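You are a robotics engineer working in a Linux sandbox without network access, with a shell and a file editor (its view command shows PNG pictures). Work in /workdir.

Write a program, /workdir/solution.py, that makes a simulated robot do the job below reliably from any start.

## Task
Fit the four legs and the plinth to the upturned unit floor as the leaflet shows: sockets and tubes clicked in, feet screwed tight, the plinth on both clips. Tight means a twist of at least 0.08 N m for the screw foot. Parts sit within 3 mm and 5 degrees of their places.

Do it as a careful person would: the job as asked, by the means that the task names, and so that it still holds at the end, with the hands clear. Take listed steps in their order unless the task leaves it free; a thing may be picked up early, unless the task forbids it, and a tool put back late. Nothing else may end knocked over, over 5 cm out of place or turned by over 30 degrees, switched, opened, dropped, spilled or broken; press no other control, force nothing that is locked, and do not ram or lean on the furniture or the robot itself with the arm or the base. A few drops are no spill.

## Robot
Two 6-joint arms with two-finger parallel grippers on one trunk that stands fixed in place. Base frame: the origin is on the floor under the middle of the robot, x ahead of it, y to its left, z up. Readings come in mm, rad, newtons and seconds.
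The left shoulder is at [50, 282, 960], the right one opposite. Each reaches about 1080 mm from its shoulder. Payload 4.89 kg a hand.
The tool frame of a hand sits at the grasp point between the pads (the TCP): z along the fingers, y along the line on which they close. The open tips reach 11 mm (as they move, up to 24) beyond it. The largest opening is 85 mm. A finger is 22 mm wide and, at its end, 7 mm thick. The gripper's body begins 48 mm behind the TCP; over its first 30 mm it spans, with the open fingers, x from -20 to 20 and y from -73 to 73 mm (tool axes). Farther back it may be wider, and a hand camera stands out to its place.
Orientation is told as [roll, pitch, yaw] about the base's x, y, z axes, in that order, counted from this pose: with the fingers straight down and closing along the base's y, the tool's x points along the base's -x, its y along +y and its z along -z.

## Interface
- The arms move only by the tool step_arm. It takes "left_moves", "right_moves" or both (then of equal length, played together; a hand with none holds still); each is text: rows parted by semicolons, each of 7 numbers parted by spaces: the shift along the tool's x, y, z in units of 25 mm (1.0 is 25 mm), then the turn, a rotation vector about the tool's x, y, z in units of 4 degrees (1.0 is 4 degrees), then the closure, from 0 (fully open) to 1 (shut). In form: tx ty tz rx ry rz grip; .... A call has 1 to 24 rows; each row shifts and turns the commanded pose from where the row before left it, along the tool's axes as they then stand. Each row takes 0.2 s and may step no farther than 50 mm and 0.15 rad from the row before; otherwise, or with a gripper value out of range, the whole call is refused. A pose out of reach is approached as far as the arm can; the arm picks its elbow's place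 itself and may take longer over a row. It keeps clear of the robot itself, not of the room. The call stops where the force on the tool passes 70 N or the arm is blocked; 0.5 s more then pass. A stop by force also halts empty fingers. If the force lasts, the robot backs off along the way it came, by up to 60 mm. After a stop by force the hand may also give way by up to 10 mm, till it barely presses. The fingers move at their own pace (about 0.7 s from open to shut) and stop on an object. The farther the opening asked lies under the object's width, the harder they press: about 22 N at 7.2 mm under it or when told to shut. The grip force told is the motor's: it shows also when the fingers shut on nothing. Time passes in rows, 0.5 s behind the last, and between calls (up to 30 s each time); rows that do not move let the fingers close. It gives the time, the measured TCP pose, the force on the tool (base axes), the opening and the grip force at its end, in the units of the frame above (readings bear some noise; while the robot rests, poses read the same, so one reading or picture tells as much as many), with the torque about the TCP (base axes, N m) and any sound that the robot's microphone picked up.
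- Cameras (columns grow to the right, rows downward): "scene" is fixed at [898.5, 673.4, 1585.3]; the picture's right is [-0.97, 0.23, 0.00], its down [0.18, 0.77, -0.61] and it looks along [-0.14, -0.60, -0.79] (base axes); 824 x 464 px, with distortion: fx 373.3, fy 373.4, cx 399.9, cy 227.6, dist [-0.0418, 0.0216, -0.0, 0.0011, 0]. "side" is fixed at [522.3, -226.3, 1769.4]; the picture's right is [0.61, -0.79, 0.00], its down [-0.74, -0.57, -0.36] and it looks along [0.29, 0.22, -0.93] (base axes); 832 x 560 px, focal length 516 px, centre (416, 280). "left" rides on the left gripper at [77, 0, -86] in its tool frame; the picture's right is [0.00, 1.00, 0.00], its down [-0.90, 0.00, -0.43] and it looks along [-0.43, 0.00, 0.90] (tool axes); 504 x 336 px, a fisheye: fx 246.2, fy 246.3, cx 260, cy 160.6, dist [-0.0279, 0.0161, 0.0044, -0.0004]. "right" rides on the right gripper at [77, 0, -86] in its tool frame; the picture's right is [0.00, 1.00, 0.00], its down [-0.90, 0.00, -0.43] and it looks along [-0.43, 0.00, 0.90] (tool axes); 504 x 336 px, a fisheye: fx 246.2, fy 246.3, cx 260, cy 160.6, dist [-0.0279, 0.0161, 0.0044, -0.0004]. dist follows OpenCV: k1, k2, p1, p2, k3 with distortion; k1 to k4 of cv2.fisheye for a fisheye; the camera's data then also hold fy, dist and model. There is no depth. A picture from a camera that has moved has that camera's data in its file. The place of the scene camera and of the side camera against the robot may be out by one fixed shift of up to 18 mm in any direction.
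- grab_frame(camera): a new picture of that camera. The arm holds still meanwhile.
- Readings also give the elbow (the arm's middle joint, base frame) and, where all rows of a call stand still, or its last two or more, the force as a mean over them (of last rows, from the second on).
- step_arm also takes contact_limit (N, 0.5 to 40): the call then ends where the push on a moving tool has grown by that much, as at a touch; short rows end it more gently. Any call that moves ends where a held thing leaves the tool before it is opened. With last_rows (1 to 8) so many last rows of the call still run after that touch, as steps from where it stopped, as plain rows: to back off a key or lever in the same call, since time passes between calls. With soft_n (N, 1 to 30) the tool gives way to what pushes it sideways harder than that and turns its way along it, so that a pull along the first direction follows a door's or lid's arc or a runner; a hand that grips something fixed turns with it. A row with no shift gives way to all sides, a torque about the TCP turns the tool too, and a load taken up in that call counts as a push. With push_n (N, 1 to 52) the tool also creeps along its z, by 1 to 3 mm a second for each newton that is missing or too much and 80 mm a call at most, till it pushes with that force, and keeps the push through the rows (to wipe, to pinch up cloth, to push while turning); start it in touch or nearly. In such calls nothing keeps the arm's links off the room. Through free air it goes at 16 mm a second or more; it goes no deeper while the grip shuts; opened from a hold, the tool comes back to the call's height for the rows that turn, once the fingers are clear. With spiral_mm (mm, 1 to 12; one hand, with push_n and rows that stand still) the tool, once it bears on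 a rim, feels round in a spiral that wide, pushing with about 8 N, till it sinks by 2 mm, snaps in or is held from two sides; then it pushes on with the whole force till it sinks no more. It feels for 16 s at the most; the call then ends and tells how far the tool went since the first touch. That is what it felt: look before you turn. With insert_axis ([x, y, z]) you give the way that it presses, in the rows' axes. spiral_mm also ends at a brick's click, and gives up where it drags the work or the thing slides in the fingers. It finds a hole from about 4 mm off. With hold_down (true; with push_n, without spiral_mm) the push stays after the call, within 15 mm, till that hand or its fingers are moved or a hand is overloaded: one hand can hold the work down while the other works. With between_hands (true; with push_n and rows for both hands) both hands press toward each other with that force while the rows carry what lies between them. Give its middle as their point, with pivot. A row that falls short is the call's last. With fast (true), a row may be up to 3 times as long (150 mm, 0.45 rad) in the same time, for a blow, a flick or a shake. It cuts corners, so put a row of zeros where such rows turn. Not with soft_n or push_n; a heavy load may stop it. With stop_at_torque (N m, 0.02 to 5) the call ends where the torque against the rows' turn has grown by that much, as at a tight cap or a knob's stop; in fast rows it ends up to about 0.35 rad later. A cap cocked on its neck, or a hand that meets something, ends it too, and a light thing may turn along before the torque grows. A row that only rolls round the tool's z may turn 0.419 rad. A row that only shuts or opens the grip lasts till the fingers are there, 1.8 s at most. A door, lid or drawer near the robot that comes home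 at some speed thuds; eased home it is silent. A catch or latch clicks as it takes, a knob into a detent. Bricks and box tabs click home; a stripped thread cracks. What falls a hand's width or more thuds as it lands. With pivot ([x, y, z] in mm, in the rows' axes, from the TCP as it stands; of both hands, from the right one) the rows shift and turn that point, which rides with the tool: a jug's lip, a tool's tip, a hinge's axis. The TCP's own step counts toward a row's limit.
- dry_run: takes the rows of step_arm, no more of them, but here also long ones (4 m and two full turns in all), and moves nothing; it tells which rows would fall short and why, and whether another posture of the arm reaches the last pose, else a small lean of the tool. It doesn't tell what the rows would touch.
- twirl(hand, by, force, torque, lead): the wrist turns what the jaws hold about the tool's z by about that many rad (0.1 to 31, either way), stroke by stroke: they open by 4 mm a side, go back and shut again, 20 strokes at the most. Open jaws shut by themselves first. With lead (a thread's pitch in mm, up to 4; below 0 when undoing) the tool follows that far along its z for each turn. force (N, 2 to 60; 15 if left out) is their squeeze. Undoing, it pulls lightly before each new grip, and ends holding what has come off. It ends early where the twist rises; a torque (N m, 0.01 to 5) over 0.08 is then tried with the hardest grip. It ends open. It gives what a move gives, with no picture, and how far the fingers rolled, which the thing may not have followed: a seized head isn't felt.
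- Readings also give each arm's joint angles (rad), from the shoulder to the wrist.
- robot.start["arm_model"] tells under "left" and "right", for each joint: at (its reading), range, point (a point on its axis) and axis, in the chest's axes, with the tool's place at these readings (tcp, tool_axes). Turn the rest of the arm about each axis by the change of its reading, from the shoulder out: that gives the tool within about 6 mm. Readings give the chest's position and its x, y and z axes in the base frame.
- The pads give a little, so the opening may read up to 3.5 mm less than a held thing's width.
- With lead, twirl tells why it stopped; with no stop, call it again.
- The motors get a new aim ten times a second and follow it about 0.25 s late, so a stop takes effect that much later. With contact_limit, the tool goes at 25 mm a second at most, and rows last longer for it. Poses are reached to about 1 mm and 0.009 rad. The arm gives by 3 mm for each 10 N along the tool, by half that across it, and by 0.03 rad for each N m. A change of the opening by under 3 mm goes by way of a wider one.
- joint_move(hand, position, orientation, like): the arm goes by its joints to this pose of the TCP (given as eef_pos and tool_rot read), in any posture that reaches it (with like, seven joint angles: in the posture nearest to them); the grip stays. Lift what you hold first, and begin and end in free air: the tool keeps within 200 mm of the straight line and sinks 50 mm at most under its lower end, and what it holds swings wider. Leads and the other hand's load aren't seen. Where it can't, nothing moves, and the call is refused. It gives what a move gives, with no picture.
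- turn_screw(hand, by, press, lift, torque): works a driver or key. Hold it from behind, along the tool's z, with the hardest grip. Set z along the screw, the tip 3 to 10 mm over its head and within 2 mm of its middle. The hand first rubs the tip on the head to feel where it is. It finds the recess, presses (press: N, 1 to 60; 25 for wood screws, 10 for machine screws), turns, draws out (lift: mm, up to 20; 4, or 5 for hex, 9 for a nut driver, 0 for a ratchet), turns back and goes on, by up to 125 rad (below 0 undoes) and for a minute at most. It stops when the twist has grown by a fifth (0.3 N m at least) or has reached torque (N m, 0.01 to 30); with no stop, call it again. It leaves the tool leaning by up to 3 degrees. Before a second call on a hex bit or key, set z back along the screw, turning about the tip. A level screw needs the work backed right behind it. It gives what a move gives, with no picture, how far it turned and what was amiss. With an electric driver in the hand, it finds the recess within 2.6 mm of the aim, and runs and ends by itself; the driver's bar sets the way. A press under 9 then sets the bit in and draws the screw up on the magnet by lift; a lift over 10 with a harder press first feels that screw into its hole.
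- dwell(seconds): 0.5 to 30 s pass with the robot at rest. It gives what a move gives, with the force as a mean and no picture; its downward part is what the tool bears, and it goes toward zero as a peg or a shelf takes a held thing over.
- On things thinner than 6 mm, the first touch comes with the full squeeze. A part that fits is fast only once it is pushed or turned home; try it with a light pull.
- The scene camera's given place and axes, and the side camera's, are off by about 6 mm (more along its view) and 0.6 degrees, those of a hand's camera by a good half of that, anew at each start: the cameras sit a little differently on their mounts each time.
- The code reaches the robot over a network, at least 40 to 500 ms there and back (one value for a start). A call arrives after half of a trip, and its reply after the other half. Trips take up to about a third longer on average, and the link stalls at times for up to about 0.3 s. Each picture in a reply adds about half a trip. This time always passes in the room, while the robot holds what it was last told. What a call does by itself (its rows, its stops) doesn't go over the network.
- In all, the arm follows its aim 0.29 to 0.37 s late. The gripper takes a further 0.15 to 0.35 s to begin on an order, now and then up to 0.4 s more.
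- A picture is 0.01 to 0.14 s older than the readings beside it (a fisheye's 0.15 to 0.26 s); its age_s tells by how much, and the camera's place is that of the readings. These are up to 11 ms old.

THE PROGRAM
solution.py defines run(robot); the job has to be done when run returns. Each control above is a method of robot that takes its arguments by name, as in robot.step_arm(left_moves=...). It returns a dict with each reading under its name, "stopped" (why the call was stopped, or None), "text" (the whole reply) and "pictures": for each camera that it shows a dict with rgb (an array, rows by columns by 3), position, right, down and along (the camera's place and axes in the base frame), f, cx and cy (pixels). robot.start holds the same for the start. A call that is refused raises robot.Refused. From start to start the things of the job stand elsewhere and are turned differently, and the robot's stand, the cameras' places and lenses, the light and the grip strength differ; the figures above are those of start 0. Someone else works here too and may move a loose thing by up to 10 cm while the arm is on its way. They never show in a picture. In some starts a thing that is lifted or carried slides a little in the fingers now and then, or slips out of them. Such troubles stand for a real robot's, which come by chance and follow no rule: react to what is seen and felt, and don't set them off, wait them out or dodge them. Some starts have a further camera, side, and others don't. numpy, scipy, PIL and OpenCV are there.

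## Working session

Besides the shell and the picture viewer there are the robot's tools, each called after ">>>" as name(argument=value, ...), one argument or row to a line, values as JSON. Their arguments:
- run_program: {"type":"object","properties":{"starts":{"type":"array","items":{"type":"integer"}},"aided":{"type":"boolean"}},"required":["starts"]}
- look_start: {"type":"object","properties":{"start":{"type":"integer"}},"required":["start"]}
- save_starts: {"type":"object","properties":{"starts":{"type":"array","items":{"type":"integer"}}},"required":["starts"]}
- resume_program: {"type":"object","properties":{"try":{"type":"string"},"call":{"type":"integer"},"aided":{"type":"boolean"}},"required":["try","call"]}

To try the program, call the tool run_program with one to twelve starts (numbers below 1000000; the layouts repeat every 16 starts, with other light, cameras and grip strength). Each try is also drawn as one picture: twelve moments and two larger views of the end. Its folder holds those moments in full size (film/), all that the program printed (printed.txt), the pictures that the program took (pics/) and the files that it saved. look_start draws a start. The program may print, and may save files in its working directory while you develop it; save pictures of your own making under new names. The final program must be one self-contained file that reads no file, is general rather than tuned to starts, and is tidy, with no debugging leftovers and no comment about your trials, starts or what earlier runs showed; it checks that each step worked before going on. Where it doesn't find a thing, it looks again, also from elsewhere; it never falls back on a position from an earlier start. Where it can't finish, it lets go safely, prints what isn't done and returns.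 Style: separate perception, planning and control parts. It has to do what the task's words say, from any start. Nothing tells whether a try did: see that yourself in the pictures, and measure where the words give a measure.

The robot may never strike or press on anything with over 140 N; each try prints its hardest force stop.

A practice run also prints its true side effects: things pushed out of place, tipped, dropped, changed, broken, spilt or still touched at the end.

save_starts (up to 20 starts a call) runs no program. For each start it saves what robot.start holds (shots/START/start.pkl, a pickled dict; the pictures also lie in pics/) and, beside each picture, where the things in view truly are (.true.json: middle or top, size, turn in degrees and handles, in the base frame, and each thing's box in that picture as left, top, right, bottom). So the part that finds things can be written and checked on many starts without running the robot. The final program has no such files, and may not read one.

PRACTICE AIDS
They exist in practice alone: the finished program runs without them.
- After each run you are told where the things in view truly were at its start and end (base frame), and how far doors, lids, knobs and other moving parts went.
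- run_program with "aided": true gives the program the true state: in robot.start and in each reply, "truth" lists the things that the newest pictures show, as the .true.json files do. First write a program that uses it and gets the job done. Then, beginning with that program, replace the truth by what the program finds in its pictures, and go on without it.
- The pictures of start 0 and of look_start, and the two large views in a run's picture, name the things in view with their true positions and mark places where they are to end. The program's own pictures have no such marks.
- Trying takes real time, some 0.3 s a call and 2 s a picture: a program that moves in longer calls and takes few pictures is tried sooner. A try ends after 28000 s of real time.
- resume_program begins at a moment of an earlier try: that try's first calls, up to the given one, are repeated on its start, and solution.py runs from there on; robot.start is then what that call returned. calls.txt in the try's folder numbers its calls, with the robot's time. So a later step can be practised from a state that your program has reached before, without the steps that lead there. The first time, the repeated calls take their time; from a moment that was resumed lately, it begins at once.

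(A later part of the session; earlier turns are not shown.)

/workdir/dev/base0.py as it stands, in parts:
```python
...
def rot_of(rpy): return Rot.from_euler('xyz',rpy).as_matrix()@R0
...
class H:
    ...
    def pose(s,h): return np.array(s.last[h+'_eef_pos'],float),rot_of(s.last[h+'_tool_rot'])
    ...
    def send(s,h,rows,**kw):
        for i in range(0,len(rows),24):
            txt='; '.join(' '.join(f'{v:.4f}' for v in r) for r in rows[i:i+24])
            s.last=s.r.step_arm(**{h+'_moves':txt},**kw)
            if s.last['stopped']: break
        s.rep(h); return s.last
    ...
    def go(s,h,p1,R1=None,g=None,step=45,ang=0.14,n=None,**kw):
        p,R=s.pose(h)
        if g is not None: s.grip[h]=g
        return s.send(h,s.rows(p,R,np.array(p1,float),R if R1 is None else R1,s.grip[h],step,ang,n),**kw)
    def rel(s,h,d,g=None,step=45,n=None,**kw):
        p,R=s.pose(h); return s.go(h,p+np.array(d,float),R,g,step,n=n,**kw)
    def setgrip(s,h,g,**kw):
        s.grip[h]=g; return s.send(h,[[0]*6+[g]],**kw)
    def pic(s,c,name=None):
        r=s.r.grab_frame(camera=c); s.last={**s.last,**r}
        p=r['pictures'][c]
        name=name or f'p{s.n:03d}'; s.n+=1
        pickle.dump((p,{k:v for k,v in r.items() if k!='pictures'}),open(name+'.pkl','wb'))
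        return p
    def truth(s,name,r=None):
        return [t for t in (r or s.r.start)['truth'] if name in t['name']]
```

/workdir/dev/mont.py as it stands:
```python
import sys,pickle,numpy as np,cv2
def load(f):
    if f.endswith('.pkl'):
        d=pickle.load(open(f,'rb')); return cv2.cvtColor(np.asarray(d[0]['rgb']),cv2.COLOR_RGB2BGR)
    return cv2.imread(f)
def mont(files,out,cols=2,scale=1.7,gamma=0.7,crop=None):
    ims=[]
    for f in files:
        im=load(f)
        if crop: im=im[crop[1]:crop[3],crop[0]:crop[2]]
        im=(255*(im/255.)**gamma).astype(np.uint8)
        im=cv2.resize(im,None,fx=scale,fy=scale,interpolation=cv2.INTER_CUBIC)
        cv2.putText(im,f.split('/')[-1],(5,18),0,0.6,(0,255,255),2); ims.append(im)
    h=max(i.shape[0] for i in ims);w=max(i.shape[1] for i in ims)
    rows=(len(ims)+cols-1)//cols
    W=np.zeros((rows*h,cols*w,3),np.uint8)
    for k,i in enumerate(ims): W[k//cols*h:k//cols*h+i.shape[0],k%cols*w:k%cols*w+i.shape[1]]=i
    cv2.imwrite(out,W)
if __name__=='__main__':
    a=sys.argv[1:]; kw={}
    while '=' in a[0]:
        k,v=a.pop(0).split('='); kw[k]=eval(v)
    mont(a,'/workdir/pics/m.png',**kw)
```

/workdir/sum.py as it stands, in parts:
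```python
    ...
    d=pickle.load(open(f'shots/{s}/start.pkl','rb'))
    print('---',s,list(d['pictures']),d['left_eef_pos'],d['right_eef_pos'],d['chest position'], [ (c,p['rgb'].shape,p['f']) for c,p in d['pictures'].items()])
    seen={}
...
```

View /workdir/pics/m.png

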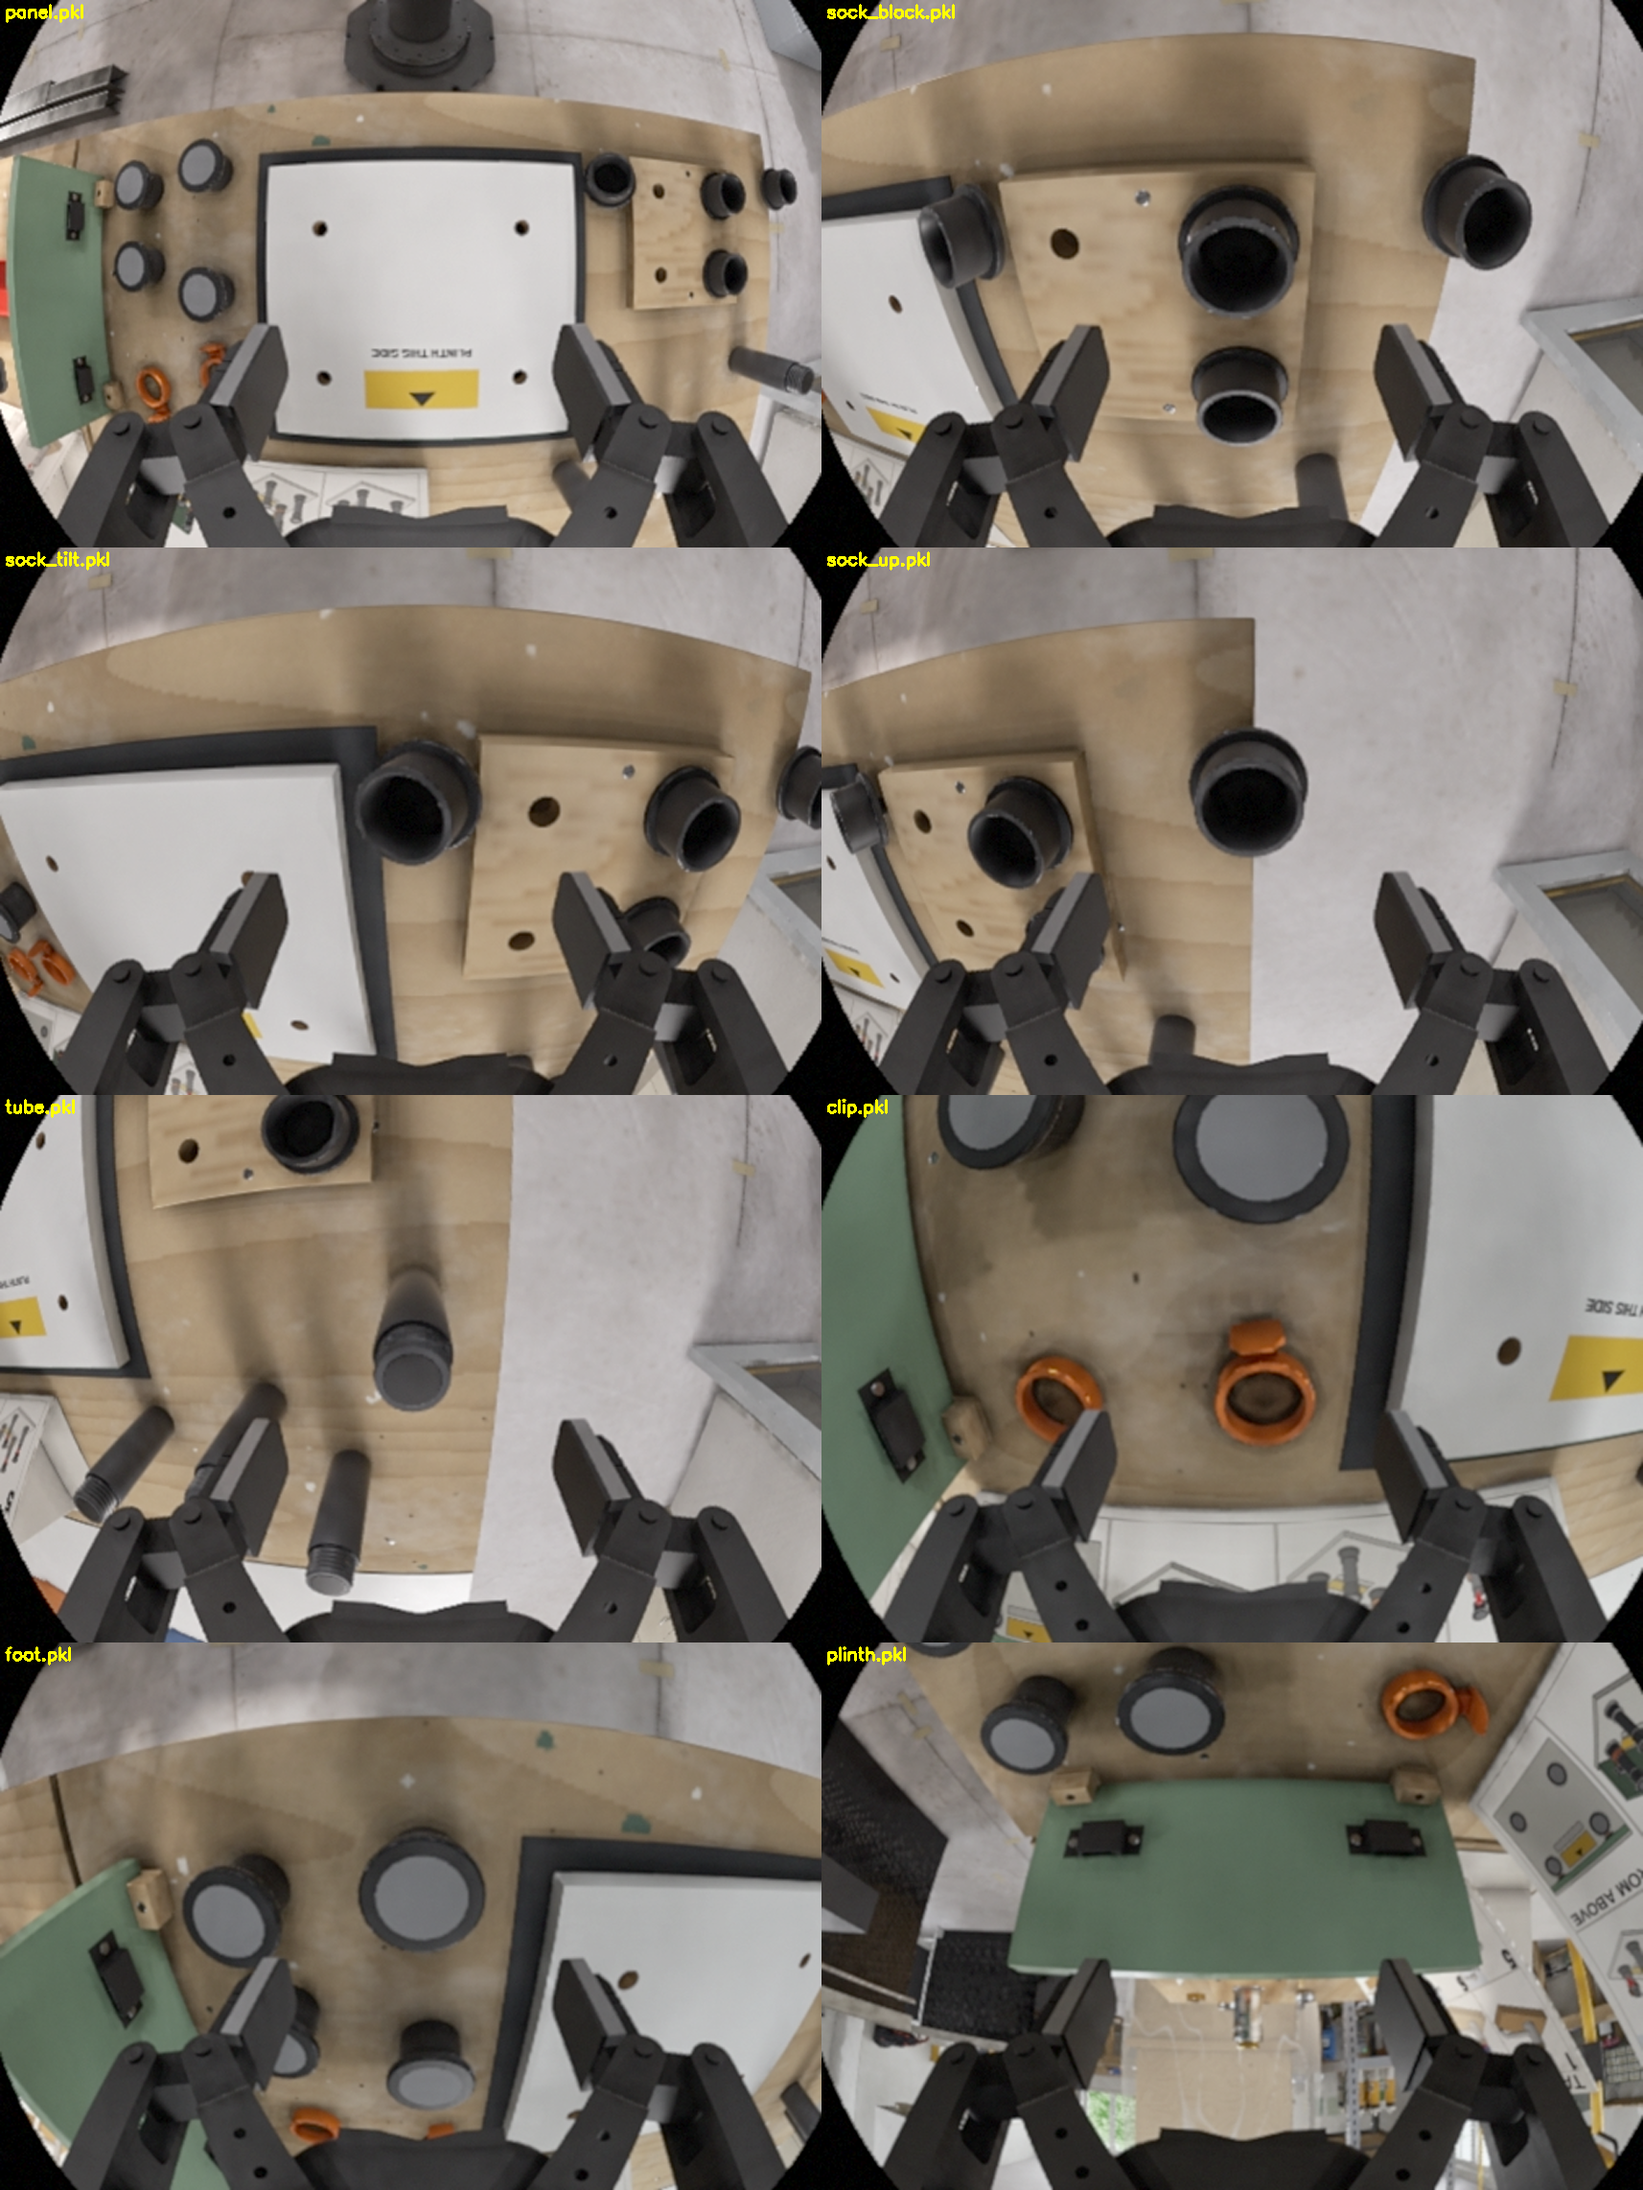

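```bash
cd /workdir && cat >> dev/base0.py <<'E'
CAMP=np.array([77.,0,-86]); CAMR=np.array([[0,1,0],[-.903,0,-.4296],[-.4296,0,.903]]).T
def tool_for_cam(pos,target,down):
    a=np.array(target,float)-pos; a/=np.linalg.norm(a)
    d=np.array(down,float); d-=a*(d@a); d/=np.linalg.norm(d)
    C=np.column_stack([np.cross(d,a),d,a]); R=Rot.from_matrix(C@CAMR.T).as_matrix()
    return np.array(pos,float)-R@CAMP,R
def now(h,name,near):
    r=h.r.grab_frame(camera='side')
    ts=h.truth(name,r); t=min(ts,key=lambda t:np.linalg.norm(np.array(t['centre'][:2])-near)); print(t); return np.array(t['centre']),t
E
cat > dev/e2.py <<'E'
def run(robot):
    h=H(robot)
    print('zero rows');
    for i in range(3): h.send('left',[[0]*7])
    print('back and forth')
    for i in range(3):
        h.send('left',[[0,1,0,0,0,0,0]]*3); h.send('left',[[0,-1,0,0,0,0,0]]*3)
    print('small')
    for i in range(6): h.send('left',[[0.012,0,0,0,0,0,0]])
    for i in range(4): h.send('left',[[0,0,0,0.05,0,0,0]])
    Dn=rot_of([0,0,0])
    def go2(hd,p,R=None,**k):
        h.go(hd,p,R,**k); h.go(hd,p,R)
    P=np.array([600,60,950.])
    def show(hd,name,views):
        o='right' if hd=='left' else 'left'; sg=1 if hd=='left' else -1
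        for k,(dz,dist) in enumerate(views):
            tp=h.pose(hd)[0]
            p,R=tool_for_cam(tp+[0,-sg*dist,dz],tp+[0,0,dz],[0,0,1])
            h.go(o,p,R); h.pic(o,f'{name}{k}')
    h.go('right',[600,-250,1000])
    h.go('left',[595,345,900],Dn); c,t=now(h,'socket',[595,345])
    go2('left',[c[0],c[1],820]); h.go('left',[c[0],c[1],772]); h.setgrip('left',1); h.pic('left','sock_held')
    h.rel('left',[0,0,100]); h.go('left',P,Dn)
    show('left','sock',[(-25,170)])
    h.go('left',P,rot_of([0,0,90*D])); show('left','sockb',[(-25,170),(60,260)])
    h.go('left',[c[0],c[1],900],Dn); go2('left',[c[0],c[1],820]); h.go('left',[c[0],c[1],773],contact_limit=8); h.setgrip('left',0); h.rel('left',[0,0,160])
    c,t=now(h,'tube',[797,406])
    go2('left',[c[0],c[1],900]); h.go('left',[c[0],c[1],815]); h.setgrip('left',1); h.pic('left','tube_held')
    h.rel('left',[0,0,150]); h.go('left',P,rot_of([0,0,90*D]))
    show('left','tube',[(10,170),(-80,170)])
    h.go('left',[c[0],c[1],980],Dn); go2('left',[c[0],c[1],830]); h.go('left',[c[0],c[1],814],contact_limit=8); h.setgrip('left',0); h.rel('left',[0,0,160])
    h.go('left',[600,300,1000],Dn)
    h.go('right',[600,-250,1000],Dn)
    c,t=now(h,'foot',[572,-221])
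    go2('right',[c[0],c[1],820],Dn); h.go('right',[c[0],c[1],765]); h.setgrip('right',1); h.pic('right','foot_held')
    h.rel('right',[0,0,150]); h.go('right',P*[1,-1,1],rot_of([0,0,-90*D]))
    show('right','foot',[(-20,170),(-70,170)])
    h.go('right',[c[0],c[1],900],Dn); go2('right',[c[0],c[1],790]); h.go('right',[c[0],c[1],764],contact_limit=8); h.setgrip('right',0); h.rel('right',[0,0,160])
    h.go('right',[800,-210,900],Dn)
    c,t=now(h,'clip',[787,-220])
    a=t['yaw']*D; d=np.array([-np.sin(a),np.cos(a),0]); c=c-7*d
    yaw=(a+np.pi/2+np.pi/2)%np.pi-np.pi/2
    go2('right',[c[0],c[1],800],rot_of([0,0,yaw]),g=0.2); h.pic('right','clip_pre'); h.go('right',[c[0],c[1],742],contact_limit=8); h.setgrip('right',1); h.pic('right','clip_held')
    h.rel('right',[0,0,150]); h.go('right',P*[1,-1,1],Dn)
    show('right','clip',[(-10,170)])
    h.go('right',P*[1,-1,1],rot_of([0,0,90*D]));show('right','clipb',[(-10,170)])
    h.go('right',P*[1,-1,1],rot_of([0,0,-90*D]));show('right','clipc',[(-10,170)])
E
cat dev/base0.py dev/e2.py > solution.py
```

```text
(no output)
```

>>> run_program(
  starts=[1],
  aided=true,
)

```text
start 1: the program ran to its end; ended at 132 s after 98 calls; force stops 0; side effects: ul clip0 is still touched; picture: runs/004_start1/film.png
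truly, at the start (base frame, mm): unit floor panel middle [710.0, 0.0, 731.0], turned -90.0 degrees; plinth clip middle [787.0, -220.0, 735.0], turned 97.0 degrees; plinth clip middle [824.0, -318.0, 735.0], turned -77.0 degrees; sage plinth middle [710.0, -401.0, 796.0], turned -180.0 degrees; leg socket middle [575.0, 467.0, 741.0], turned 62.0 degrees; leg socket middle [588.0, 191.0, 742.0], turned -80.0 degrees; leg socket middle [685.0, 345.0, 747.0], turned -90.0 degrees; leg socket middle [595.0, 345.0, 747.0], turned 103.0 degrees; leg tube middle [910.0, 163.0, 782.0], turned 146.0 degrees; leg tube middle [883.0, 286.0, 782.0], turned -169.0 degrees; leg tube middle [797.0, 406.0, 782.0], turned -43.0 degrees; leg tube middle [947.0, 350.0, 782.0], turned 115.0 degrees; screw foot middle [572.0, -221.0, 741.0], turned 37.0 degrees; screw foot middle [584.0, -316.0, 741.0], turned -138.0 degrees; screw foot middle [701.0, -217.0, 741.0], turned -114.0 degrees; screw foot middle [673.0, -311.0, 741.0], turned -104.0 degrees
truly, at the end (base frame, mm): unit floor panel middle [710.0, 0.0, 731.0], turned -90.0 degrees; plinth clip middle [601.0, -55.0, 943.0], turned 1.0 degrees; plinth clip middle [824.0, -318.0, 735.0], turned -77.0 degrees; sage plinth middle [710.0, -401.0, 796.0], turned -180.0 degrees; leg socket middle [575.0, 467.0, 741.0], turned 62.0 degrees; leg socket middle [588.0, 191.0, 742.0], turned -80.0 degrees; leg socket middle [685.0, 345.0, 747.0], turned -90.0 degrees; leg socket middle [593.0, 346.0, 747.0], turned 105.0 degrees; leg tube middle [910.0, 163.0, 782.0], turned 146.0 degrees; leg tube middle [883.0, 286.0, 782.0], turned -169.0 degrees; leg tube middle [797.0, 406.0, 782.0], turned -43.0 degrees; leg tube middle [947.0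, 350.0, 782.0], turned 115.0 degrees; screw foot middle [573.0, -221.0, 741.0], turned 36.0 degrees; screw foot middle [584.0, -316.0, 741.0], turned -138.0 degrees; screw foot middle [701.0, -217.0, 741.0], turned -114.0 degrees; screw foot middle [673.0, -311.0, 741.0], turned -104.0 degrees
03, 0.0] F [-0.7, -0.7, 0.2] M [0.0, 0.0, 0.0] w 85.2 gf 0.0  ["right joints allow a turn about the tool's z of: [2.793, -3.142]"] []
t109.2 right [801.3, -211.4, 898.2] [0.0, 0.002, 0.002] F [0.0, -0.1, -0.1] M [-0.03, 0.0, -0.02] w 85.2 gf 0.2  ["right joints allow a turn about the tool's z of: [2.967, -3.142]"] []
{'name': 'plinth clip', 'centre': [787.0, -220.0, 735.0], 'size': [46.0, 60.0, 30.0], 'yaw': 97.0, 'tilt': 0, 'foot_top_z': [720.0, 750.0]}
t110.7 right [795.8, -219.3, 798.9] [0.003, 0.007, 0.126] F [0.6, 0.3, 1.3] M [0.0, 0.01, -0.03] w 68.6 gf 0.0  ["right joints allow a turn about the tool's z of: [2.967, -2.967]"] []
t111.7 right [793.9, -219.0, 800.3] [0.0, -0.007, 0.117] F [0.7, -0.2, -0.5] M [-0.03, 0.03, -0.01] w 68.6 gf 0.1  ["right joints allow a turn about the tool's z of: [2.967, -2.967]"] []
t114.9 right [792.6, -218.7, 742.6] [0.0, -0.005, 0.117] F [-0.5, -0.5, 0.1] M [0.0, 0.02, 0.0] w 68.6 gf 0.1  ["right joints allow a turn about the tool's z of: [2.967, -2.967]"] []
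t117.0 right [792.6, -218.7, 742.7] [0.0, -0.005, 0.117] F [-0.4, 0.3, -0.4] M [-0.02, -0.02, -0.01] w 45.7 gf 25.4  ["right joints allow a turn about the tool's z of: [2.967, -2.967]"] []
t118.6 right [792.6, -217.0, 893.0] [0.0, -0.005, 0.117] F [0.3, 0.3, 0.8] M [-0.01, -0.02, -0.01] w 45.7 gf 25.1  ["right joints allow a turn about the tool's z of: [2.967, -2.967]"] []
t120.5 right [600.7, -62.3, 950.5] [-0.002, -0.002, 0.002] F [1.1, 0.0, 0.4] M [-0.04, -0.03, 0.03] w 45.7 gf 26.4  ["right joints allow a turn about the tool's z of: [2.618, -3.316]"] []
t121.7 left [601.3, -2.3, 973.3] [0.008, -1.128, -1.578] F [-1.5, 0.5, -0.2] M [0.02, 0.0, -0.01] w 85.0 gf 0.0  ["left joints allow a turn about the tool's z of: [1.745, -4.363]"] []
t124.9 right [598.0, -58.7, 950.2] [0.001, 0.0, 1.567] F [-0.6, 0.2, -0.5] M [0.02, 0.01, -0.01] w 45.7 gf 26.1  ["right joints allow a turn about the tool's z of: [4.189, -1.745]"] []
t125.8 left [598.2, 0.3, 972.4] [-0.001, -1.122, -1.569] F [0.6, 0.2, 0.4] M [-0.02, 0.0, 0.05] w 85.0 gf 0.0  ["left joints allow a turn about the tool's z of: [1.745, -4.363]"] []
t131.2 right [600.8, -60.6, 950.3] [-0.001, 0.0, -1.56] F [0.1, -0.7, 0.5] M [-0.02, -0.02, -0.01] w 45.7 gf 26.0  ["right joints allow a turn about the tool's z of: [1.047, -4.887]"] []
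t132.1 left [600.1, -0.1, 972.6] [-0.007, -1.131, -1.564] F [0.5, -0.2, 0.6] M [0.02, 0.03, -0.04] w 85.0 gf 0.1  ["left joints allow a turn about the tool's z of: [1.745, -4.363]"] []
```

```bash
cd /workdir/runs/004_start1; sed 's/\["[a-z]* joints allow.*//' printed.txt | head -42; python3 ../../dev/mont.py sock0.pkl sockb0.pkl sockb1.pkl tube0.pkl tube1.pkl foot0.pkl foot1.pkl clip0.pkl
```

```text
zero rows
t1.6 left [621.7, 174.9, 1023.7] [0.0, 0.0, 0.0] F [-0.8, -0.9, -0.3] M [0.0, -0.02, 0.0] w 85.0 gf 0.1  
t2.5 left [621.7, 174.9, 1023.6] [0.0, 0.0, 0.0] F [0.1, -0.3, -0.1] M [0.02, -0.01, 0.01] w 85.0 gf 0.1  
t3.4 left [621.7, 174.9, 1023.6] [0.0, 0.0, 0.0] F [-0.1, -1.0, -0.1] M [-0.02, -0.02, 0.02] w 85.0 gf 0.1  
back and forth
t4.7 left [620.7, 250.4, 1024.3] [-0.002, 0.0, 0.0] F [-0.7, 0.0, -0.2] M [0.01, -0.02, 0.02] w 85.0 gf 0.1  
t6.0 left [621.3, 174.5, 1024.6] [0.002, 0.0, 0.0] F [-0.4, -0.7, 0.0] M [0.03, 0.03, -0.02] w 85.0 gf 0.1  
t7.3 left [621.3, 249.0, 1023.6] [-0.002, 0.0, 0.0] F [0.1, 0.1, 0.7] M [-0.02, 0.0, -0.03] w 85.0 gf 0.0  
t8.7 left [621.7, 173.6, 1023.0] [0.002, 0.0, 0.0] F [0.0, 0.5, -0.3] M [-0.01, 0.01, -0.02] w 85.0 gf 0.1  
t10.0 left [621.8, 249.6, 1023.0] [-0.002, 0.0, 0.0] F [0.1, 0.7, -1.0] M [0.01, 0.01, 0.02] w 85.0 gf 0.1  
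t11.3 left [620.6, 175.6, 1023.6] [0.002, 0.0, 0.0] F [-0.8, 0.2, 0.4] M [0.01, -0.01, 0.01] w 85.0 gf 0.1  
small
t12.2 left [620.6, 176.0, 1023.6] [0.0, 0.0, 0.0] F [0.4, 0.2, 0.1] M [-0.02, 0.0, 0.01] w 85.0 gf 0.1  
t13.1 left [619.7, 175.1, 1023.5] [0.0, 0.0, 0.0] F [-0.2, -0.4, -0.3] M [0.0, -0.02, 0.0] w 85.0 gf 0.0  
t14.0 left [619.7, 175.2, 1023.5] [0.0, 0.0, 0.0] F [0.3, 1.4, 0.4] M [-0.04, -0.01, 0.0] w 85.0 gf 0.0  
t14.9 left [619.7, 175.2, 1023.5] [0.0, 0.0, 0.0] F [0.5, -0.6, 0.7] M [0.0, 0.01, 0.02] w 85.0 gf 0.0  
t15.8 left [619.7, 175.2, 1023.5] [0.0, 0.0, 0.0] F [-0.1, 1.1, -0.6] M [0.03, 0.03, 0.01] w 85.0 gf 0.2  
t16.8 left [619.7, 175.2, 1023.5] [0.0, 0.0, 0.0] F [0.3, 0.3, -0.1] M [0.06, -0.01, 0.03] w 85.0 gf 0.0  
t17.7 left [619.7, 175.2, 1023.5] [0.0, 0.0, 0.0] F [-0.2, -0.2, 1.2] M [-0.02, 0.02, 0.01] w 85.0 gf 0.1  
t18.6 left [620.5, 174.3, 1023.5] [0.0, 0.0, 0.0] F [0.6, -1.2, -0.7] M [0.02, -0.01, 0.01] w 85.0 gf 0.1  
t19.6 left [620.6, 174.6, 1023.5] [-0.012, 0.002, 0.0] F [0.0, 0.0, -0.8] M [-0.02, -0.03, 0.02] w 85.0 gf 0.1  
t20.6 left [620.6, 174.5, 1023.5] [-0.012, 0.002, 0.0] F [-0.1, 0.1, 0.1] M [-0.02, 0.02, 0.02] w 85.0 gf 0.1  
t22.1 right [601.9, -250.5, 1000.0] [0.0, -0.003, 0.0] F [-0.1, -0.1, 0.4] M [-0.01, -0.02, 0.0] w 84.9 gf 0.2  
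t23.8 left [594.7, 346.2, 898.1] [-0.005, 0.0, -0.002] F [0.4, 0.2, -0.4] M [-0.01, 0.01, -0.01] w 85.0 gf 0.0  
{'name': 'leg socket', 'centre': [595.0, 345.0, 747.0], 'size': [58.0, 58.0, 42.0], 'yaw': 103.0, 'tilt': 0, 'foot_top_z': [726.0, 768.0]}
t25.0 left [595.5, 344.6, 822.1] [-0.002, 0.0, -0.002] F [-0.3, -0.2, -0.6] M [-0.04, 0.0, 0.02] w 85.0 gf 0.0  
t25.9 left [594.7, 345.3, 819.0] [-0.004, -0.001, -0.002] F [-0.3, -0.5, 0.4] M [0.0, 0.03, 0.01] w 85.0 gf 0.1  
t27.0 left [596.2, 343.7, 771.5] [-0.002, 0.0, -0.002] F [-0.4, 0.5, 0.5] M [0.0, 0.01, 0.01] w 85.0 gf 0.2  
t29.4 left [596.1, 343.6, 771.5] [-0.004, -0.001, -0.002] F [0.3, -0.4, -0.4] M [0.01, 0.0, 0.02] w 45.8 gf 25.8  
t30.8 left [594.2, 343.9, 871.3] [-0.004, 0.0, -0.002] F [-0.3, 0.8, 0.2] M [0.01, -0.03, -0.03] w 45.8 gf 25.5  
t32.9 left [601.6, 60.2, 951.5] [0.004, -0.002, 0.0] F [-0.6, 0.3, -0.2] M [0.0, 0.02, 0.02] w 45.8 gf 25.8  
t36.4 right [598.1, 1.4, 959.4] [-0.004, -1.127, 1.572] F [-0.7, 0.4, 0.2] M [-0.02, 0.0, 0.03] w 84.9 gf 0.0  
t39.6 left [599.2, 58.8, 949.7] [0.0, 0.0, 1.571] F [0.3, -0.6, -0.7] M [-0.01, 0.01, 0.01] w 45.8 gf 25.9  
t40.5 right [599.3, -0.1, 957.2] [-0.004, -1.129, 1.58] F [0.9, 0.5, 1.0] M [0.02, 0.0, 0.0] w 84.9 gf 0.0  
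t41.9 right [599.9, -90.7, 1043.6] [0.004, -1.124, 1.564] F [-0.5, -0.2, -0.1] M [0.03, 0.01, 0.0] w 84.9 gf 0.0  
t45.1 left [594.7, 345.0, 899.9] [-0.003, -0.002, 0.006] F [-0.1, 0.5, 0.1] M [0.0, 0.01, -0.02] w 45.8 gf 25.8  
t46.2 left [596.4, 344.1, 819.8] [-0.004, -0.004, 0.007] F [-0.1, -1.3, -0.6] M [0.06, 0.01, 0.01] w 45.8 gf 25.2  
t47.1 left [594.6, 344.9, 820.2] [-0.004, -0.002, 0.007] F [0.2, 0.2, -0.1] M [-0.01, 0.0, 0.02] w 45.8 gf 25.1  
t49.7 left [594.4, 345.7, 772.7] [-0.004, -0.002, 0.007] F [0.1, 0.8, 0.2] M [-0.01, 0.01, -0.02] w 45.8 gf 25.1  
t51.2 left [594.4, 345.7, 772.7] [-0.004, -0.002, 0.007] F [0.1, 0.5, -0.3] M [0.0, -0.05, -0.01] w 84.9 gf 0.0  
t52.8 left [594.4, 345.9, 934.5] [-0.004, -0.004, 0.007] F [-0.2, 0.2, 0.0] M [0.01, -0.01, -0.03] w 84.9 gf 0.1  
{'name': 'leg tube', 'centre': [797.0, 406.0, 782.0], 'size': [37.0, 37.0, 125.0], 'yaw': -43.0, 'tilt': 0, 'foot_top_z': [720.0, 845.0]}
```

View /workdir/pics/m.png

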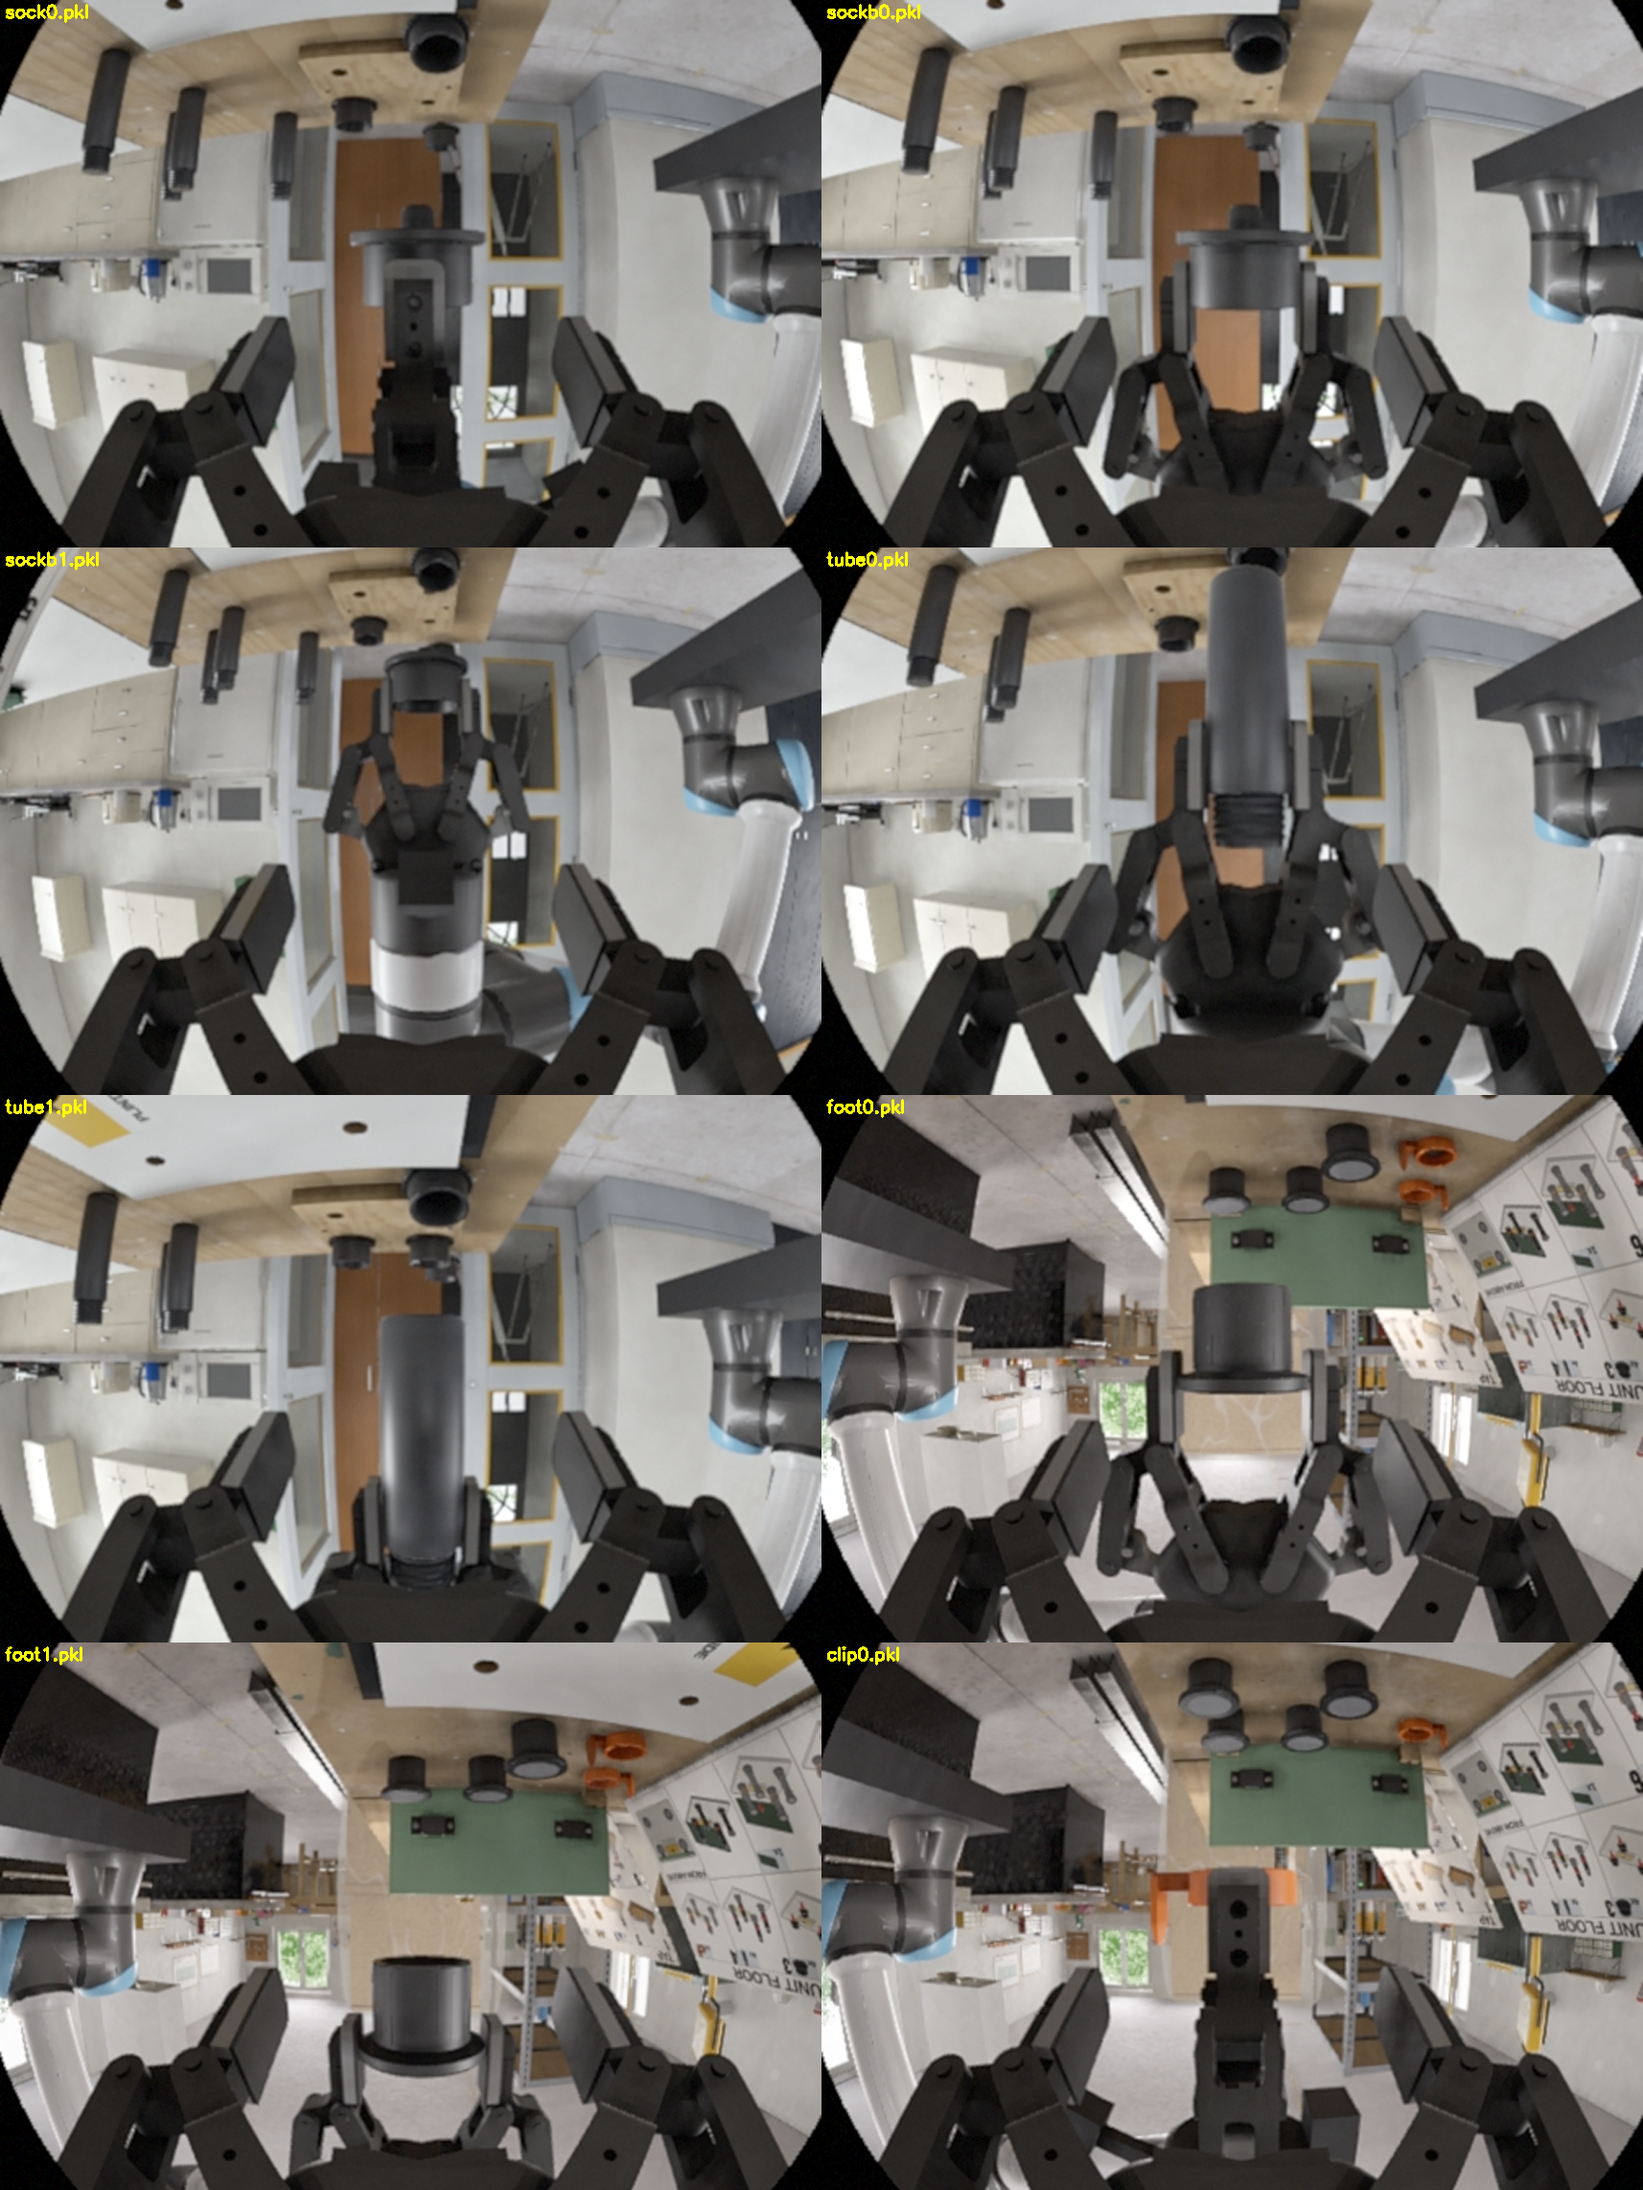

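```bash
cd /workdir; cat > dev/cam.py <<'E'
import numpy as np,cv2,pickle
def project(p,P):
    P=np.asarray(P,float)-p['position']
    x,y,z=P@p['right'],P@p['down'],P@p['along']
    fx=p['f'];fy=p.get('fy',fx);k=p.get('dist')
    if p.get('model')=='fisheye':
        r=np.hypot(x,y)+1e-9;t=np.arctan2(r,z);t2=t*t
        s=t*(1+t2*(k[0]+t2*(k[1]+t2*(k[2]+t2*k[3]))))/r
        return np.stack([p['cx']+fx*x*s,p['cy']+fy*y*s],-1)
    x=x/z;y=y/z
    if k is not None:
        r2=x*x+y*y;s=1+r2*(k[0]+r2*(k[1]+r2*k[4]))
        x,y=x*s+2*k[2]*x*y+k[3]*(r2+2*x*x),y*s+k[2]*(r2+2*y*y)+2*k[3]*x*y
    return np.stack([p['cx']+fx*x,p['cy']+fy*y],-1)
def rect(p,o,u,v,ur,vr,res=0.15,grid=10,gamma=0.6):
    a=np.arange(ur[0],ur[1],res);b=np.arange(vr[1],vr[0],-res)
    P=np.asarray(o,float)+a[None,:,None]*np.asarray(u,float)+b[:,None,None]*np.asarray(v,float)
    m=project(p,P).astype(np.float32)
    im=cv2.remap(np.asarray(p['rgb']),m[...,0],m[...,1],cv2.INTER_CUBIC)
    im=(255*(im/255.)**gamma).astype(np.uint8)[...,::-1].copy()
    if grid:
        for g in range(int(np.ceil(ur[0]/grid))*grid,int(ur[1]),grid):
            x=int(round((g-ur[0])/res)); im[::4,min(x,im.shape[1]-1)]=(0,255,255); cv2.putText(im,str(g),(x+2,12),0,0.4,(0,0,255),1)
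        for g in range(int(np.ceil(vr[0]/grid))*grid,int(vr[1]),grid):
            y=int(round((vr[1]-g)/res)); im[min(y,im.shape[0]-1),::4]=(0,255,255); cv2.putText(im,str(g),(2,y-2),0,0.4,(0,0,255),1)
    return im
def tile(ims,cols,out='/workdir/pics/m.png'):
    h=max(i.shape[0] for i in ims)+4;w=max(i.shape[1] for i in ims)+4
    rows=(len(ims)+cols-1)//cols
    W=np.zeros((rows*h,cols*w,3),np.uint8)
    for k,i in enumerate(ims): W[k//cols*h:k//cols*h+i.shape[0],k%cols*w:k%cols*w+i.shape[1]]=i if i.ndim==3 else i[...,None]
    cv2.imwrite(out,W)
E
cd dev; python3 -c "
from cam import *
ims=[]
for n,hd,vr in [('sockb0','left',(-60,20)),('tube0','left',(-40,40)),('foot0','right',(-55,25)),('clip0','right',(-40,40)),('clipb0','right',(-40,40)),('clipc0','right',(-40,40))]:
    p,r=pickle.load(open(f'../runs/004_start1/{n}.pkl','rb'))
    ims.append(rect(p,r[hd+'_eef_pos'],[1,0,0],[0,0,1],(-42,42),vr)); print(n,r[hd+'_eef_pos'],r[hd+'_width'],p['position'])
tile(ims,3)
"
```

```text
Traceback (most recent call last):
  File "<string>", line 6, in <module>
    ims.append(rect(p,r[hd+'_eef_pos'],[1,0,0],[0,0,1],(-42,42),vr)); print(n,r[hd+'_eef_pos'],r[hd+'_width'],p['position'])
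                      ~^^^^^^^^^^^^^^^
KeyError: 'left_eef_pos'
```

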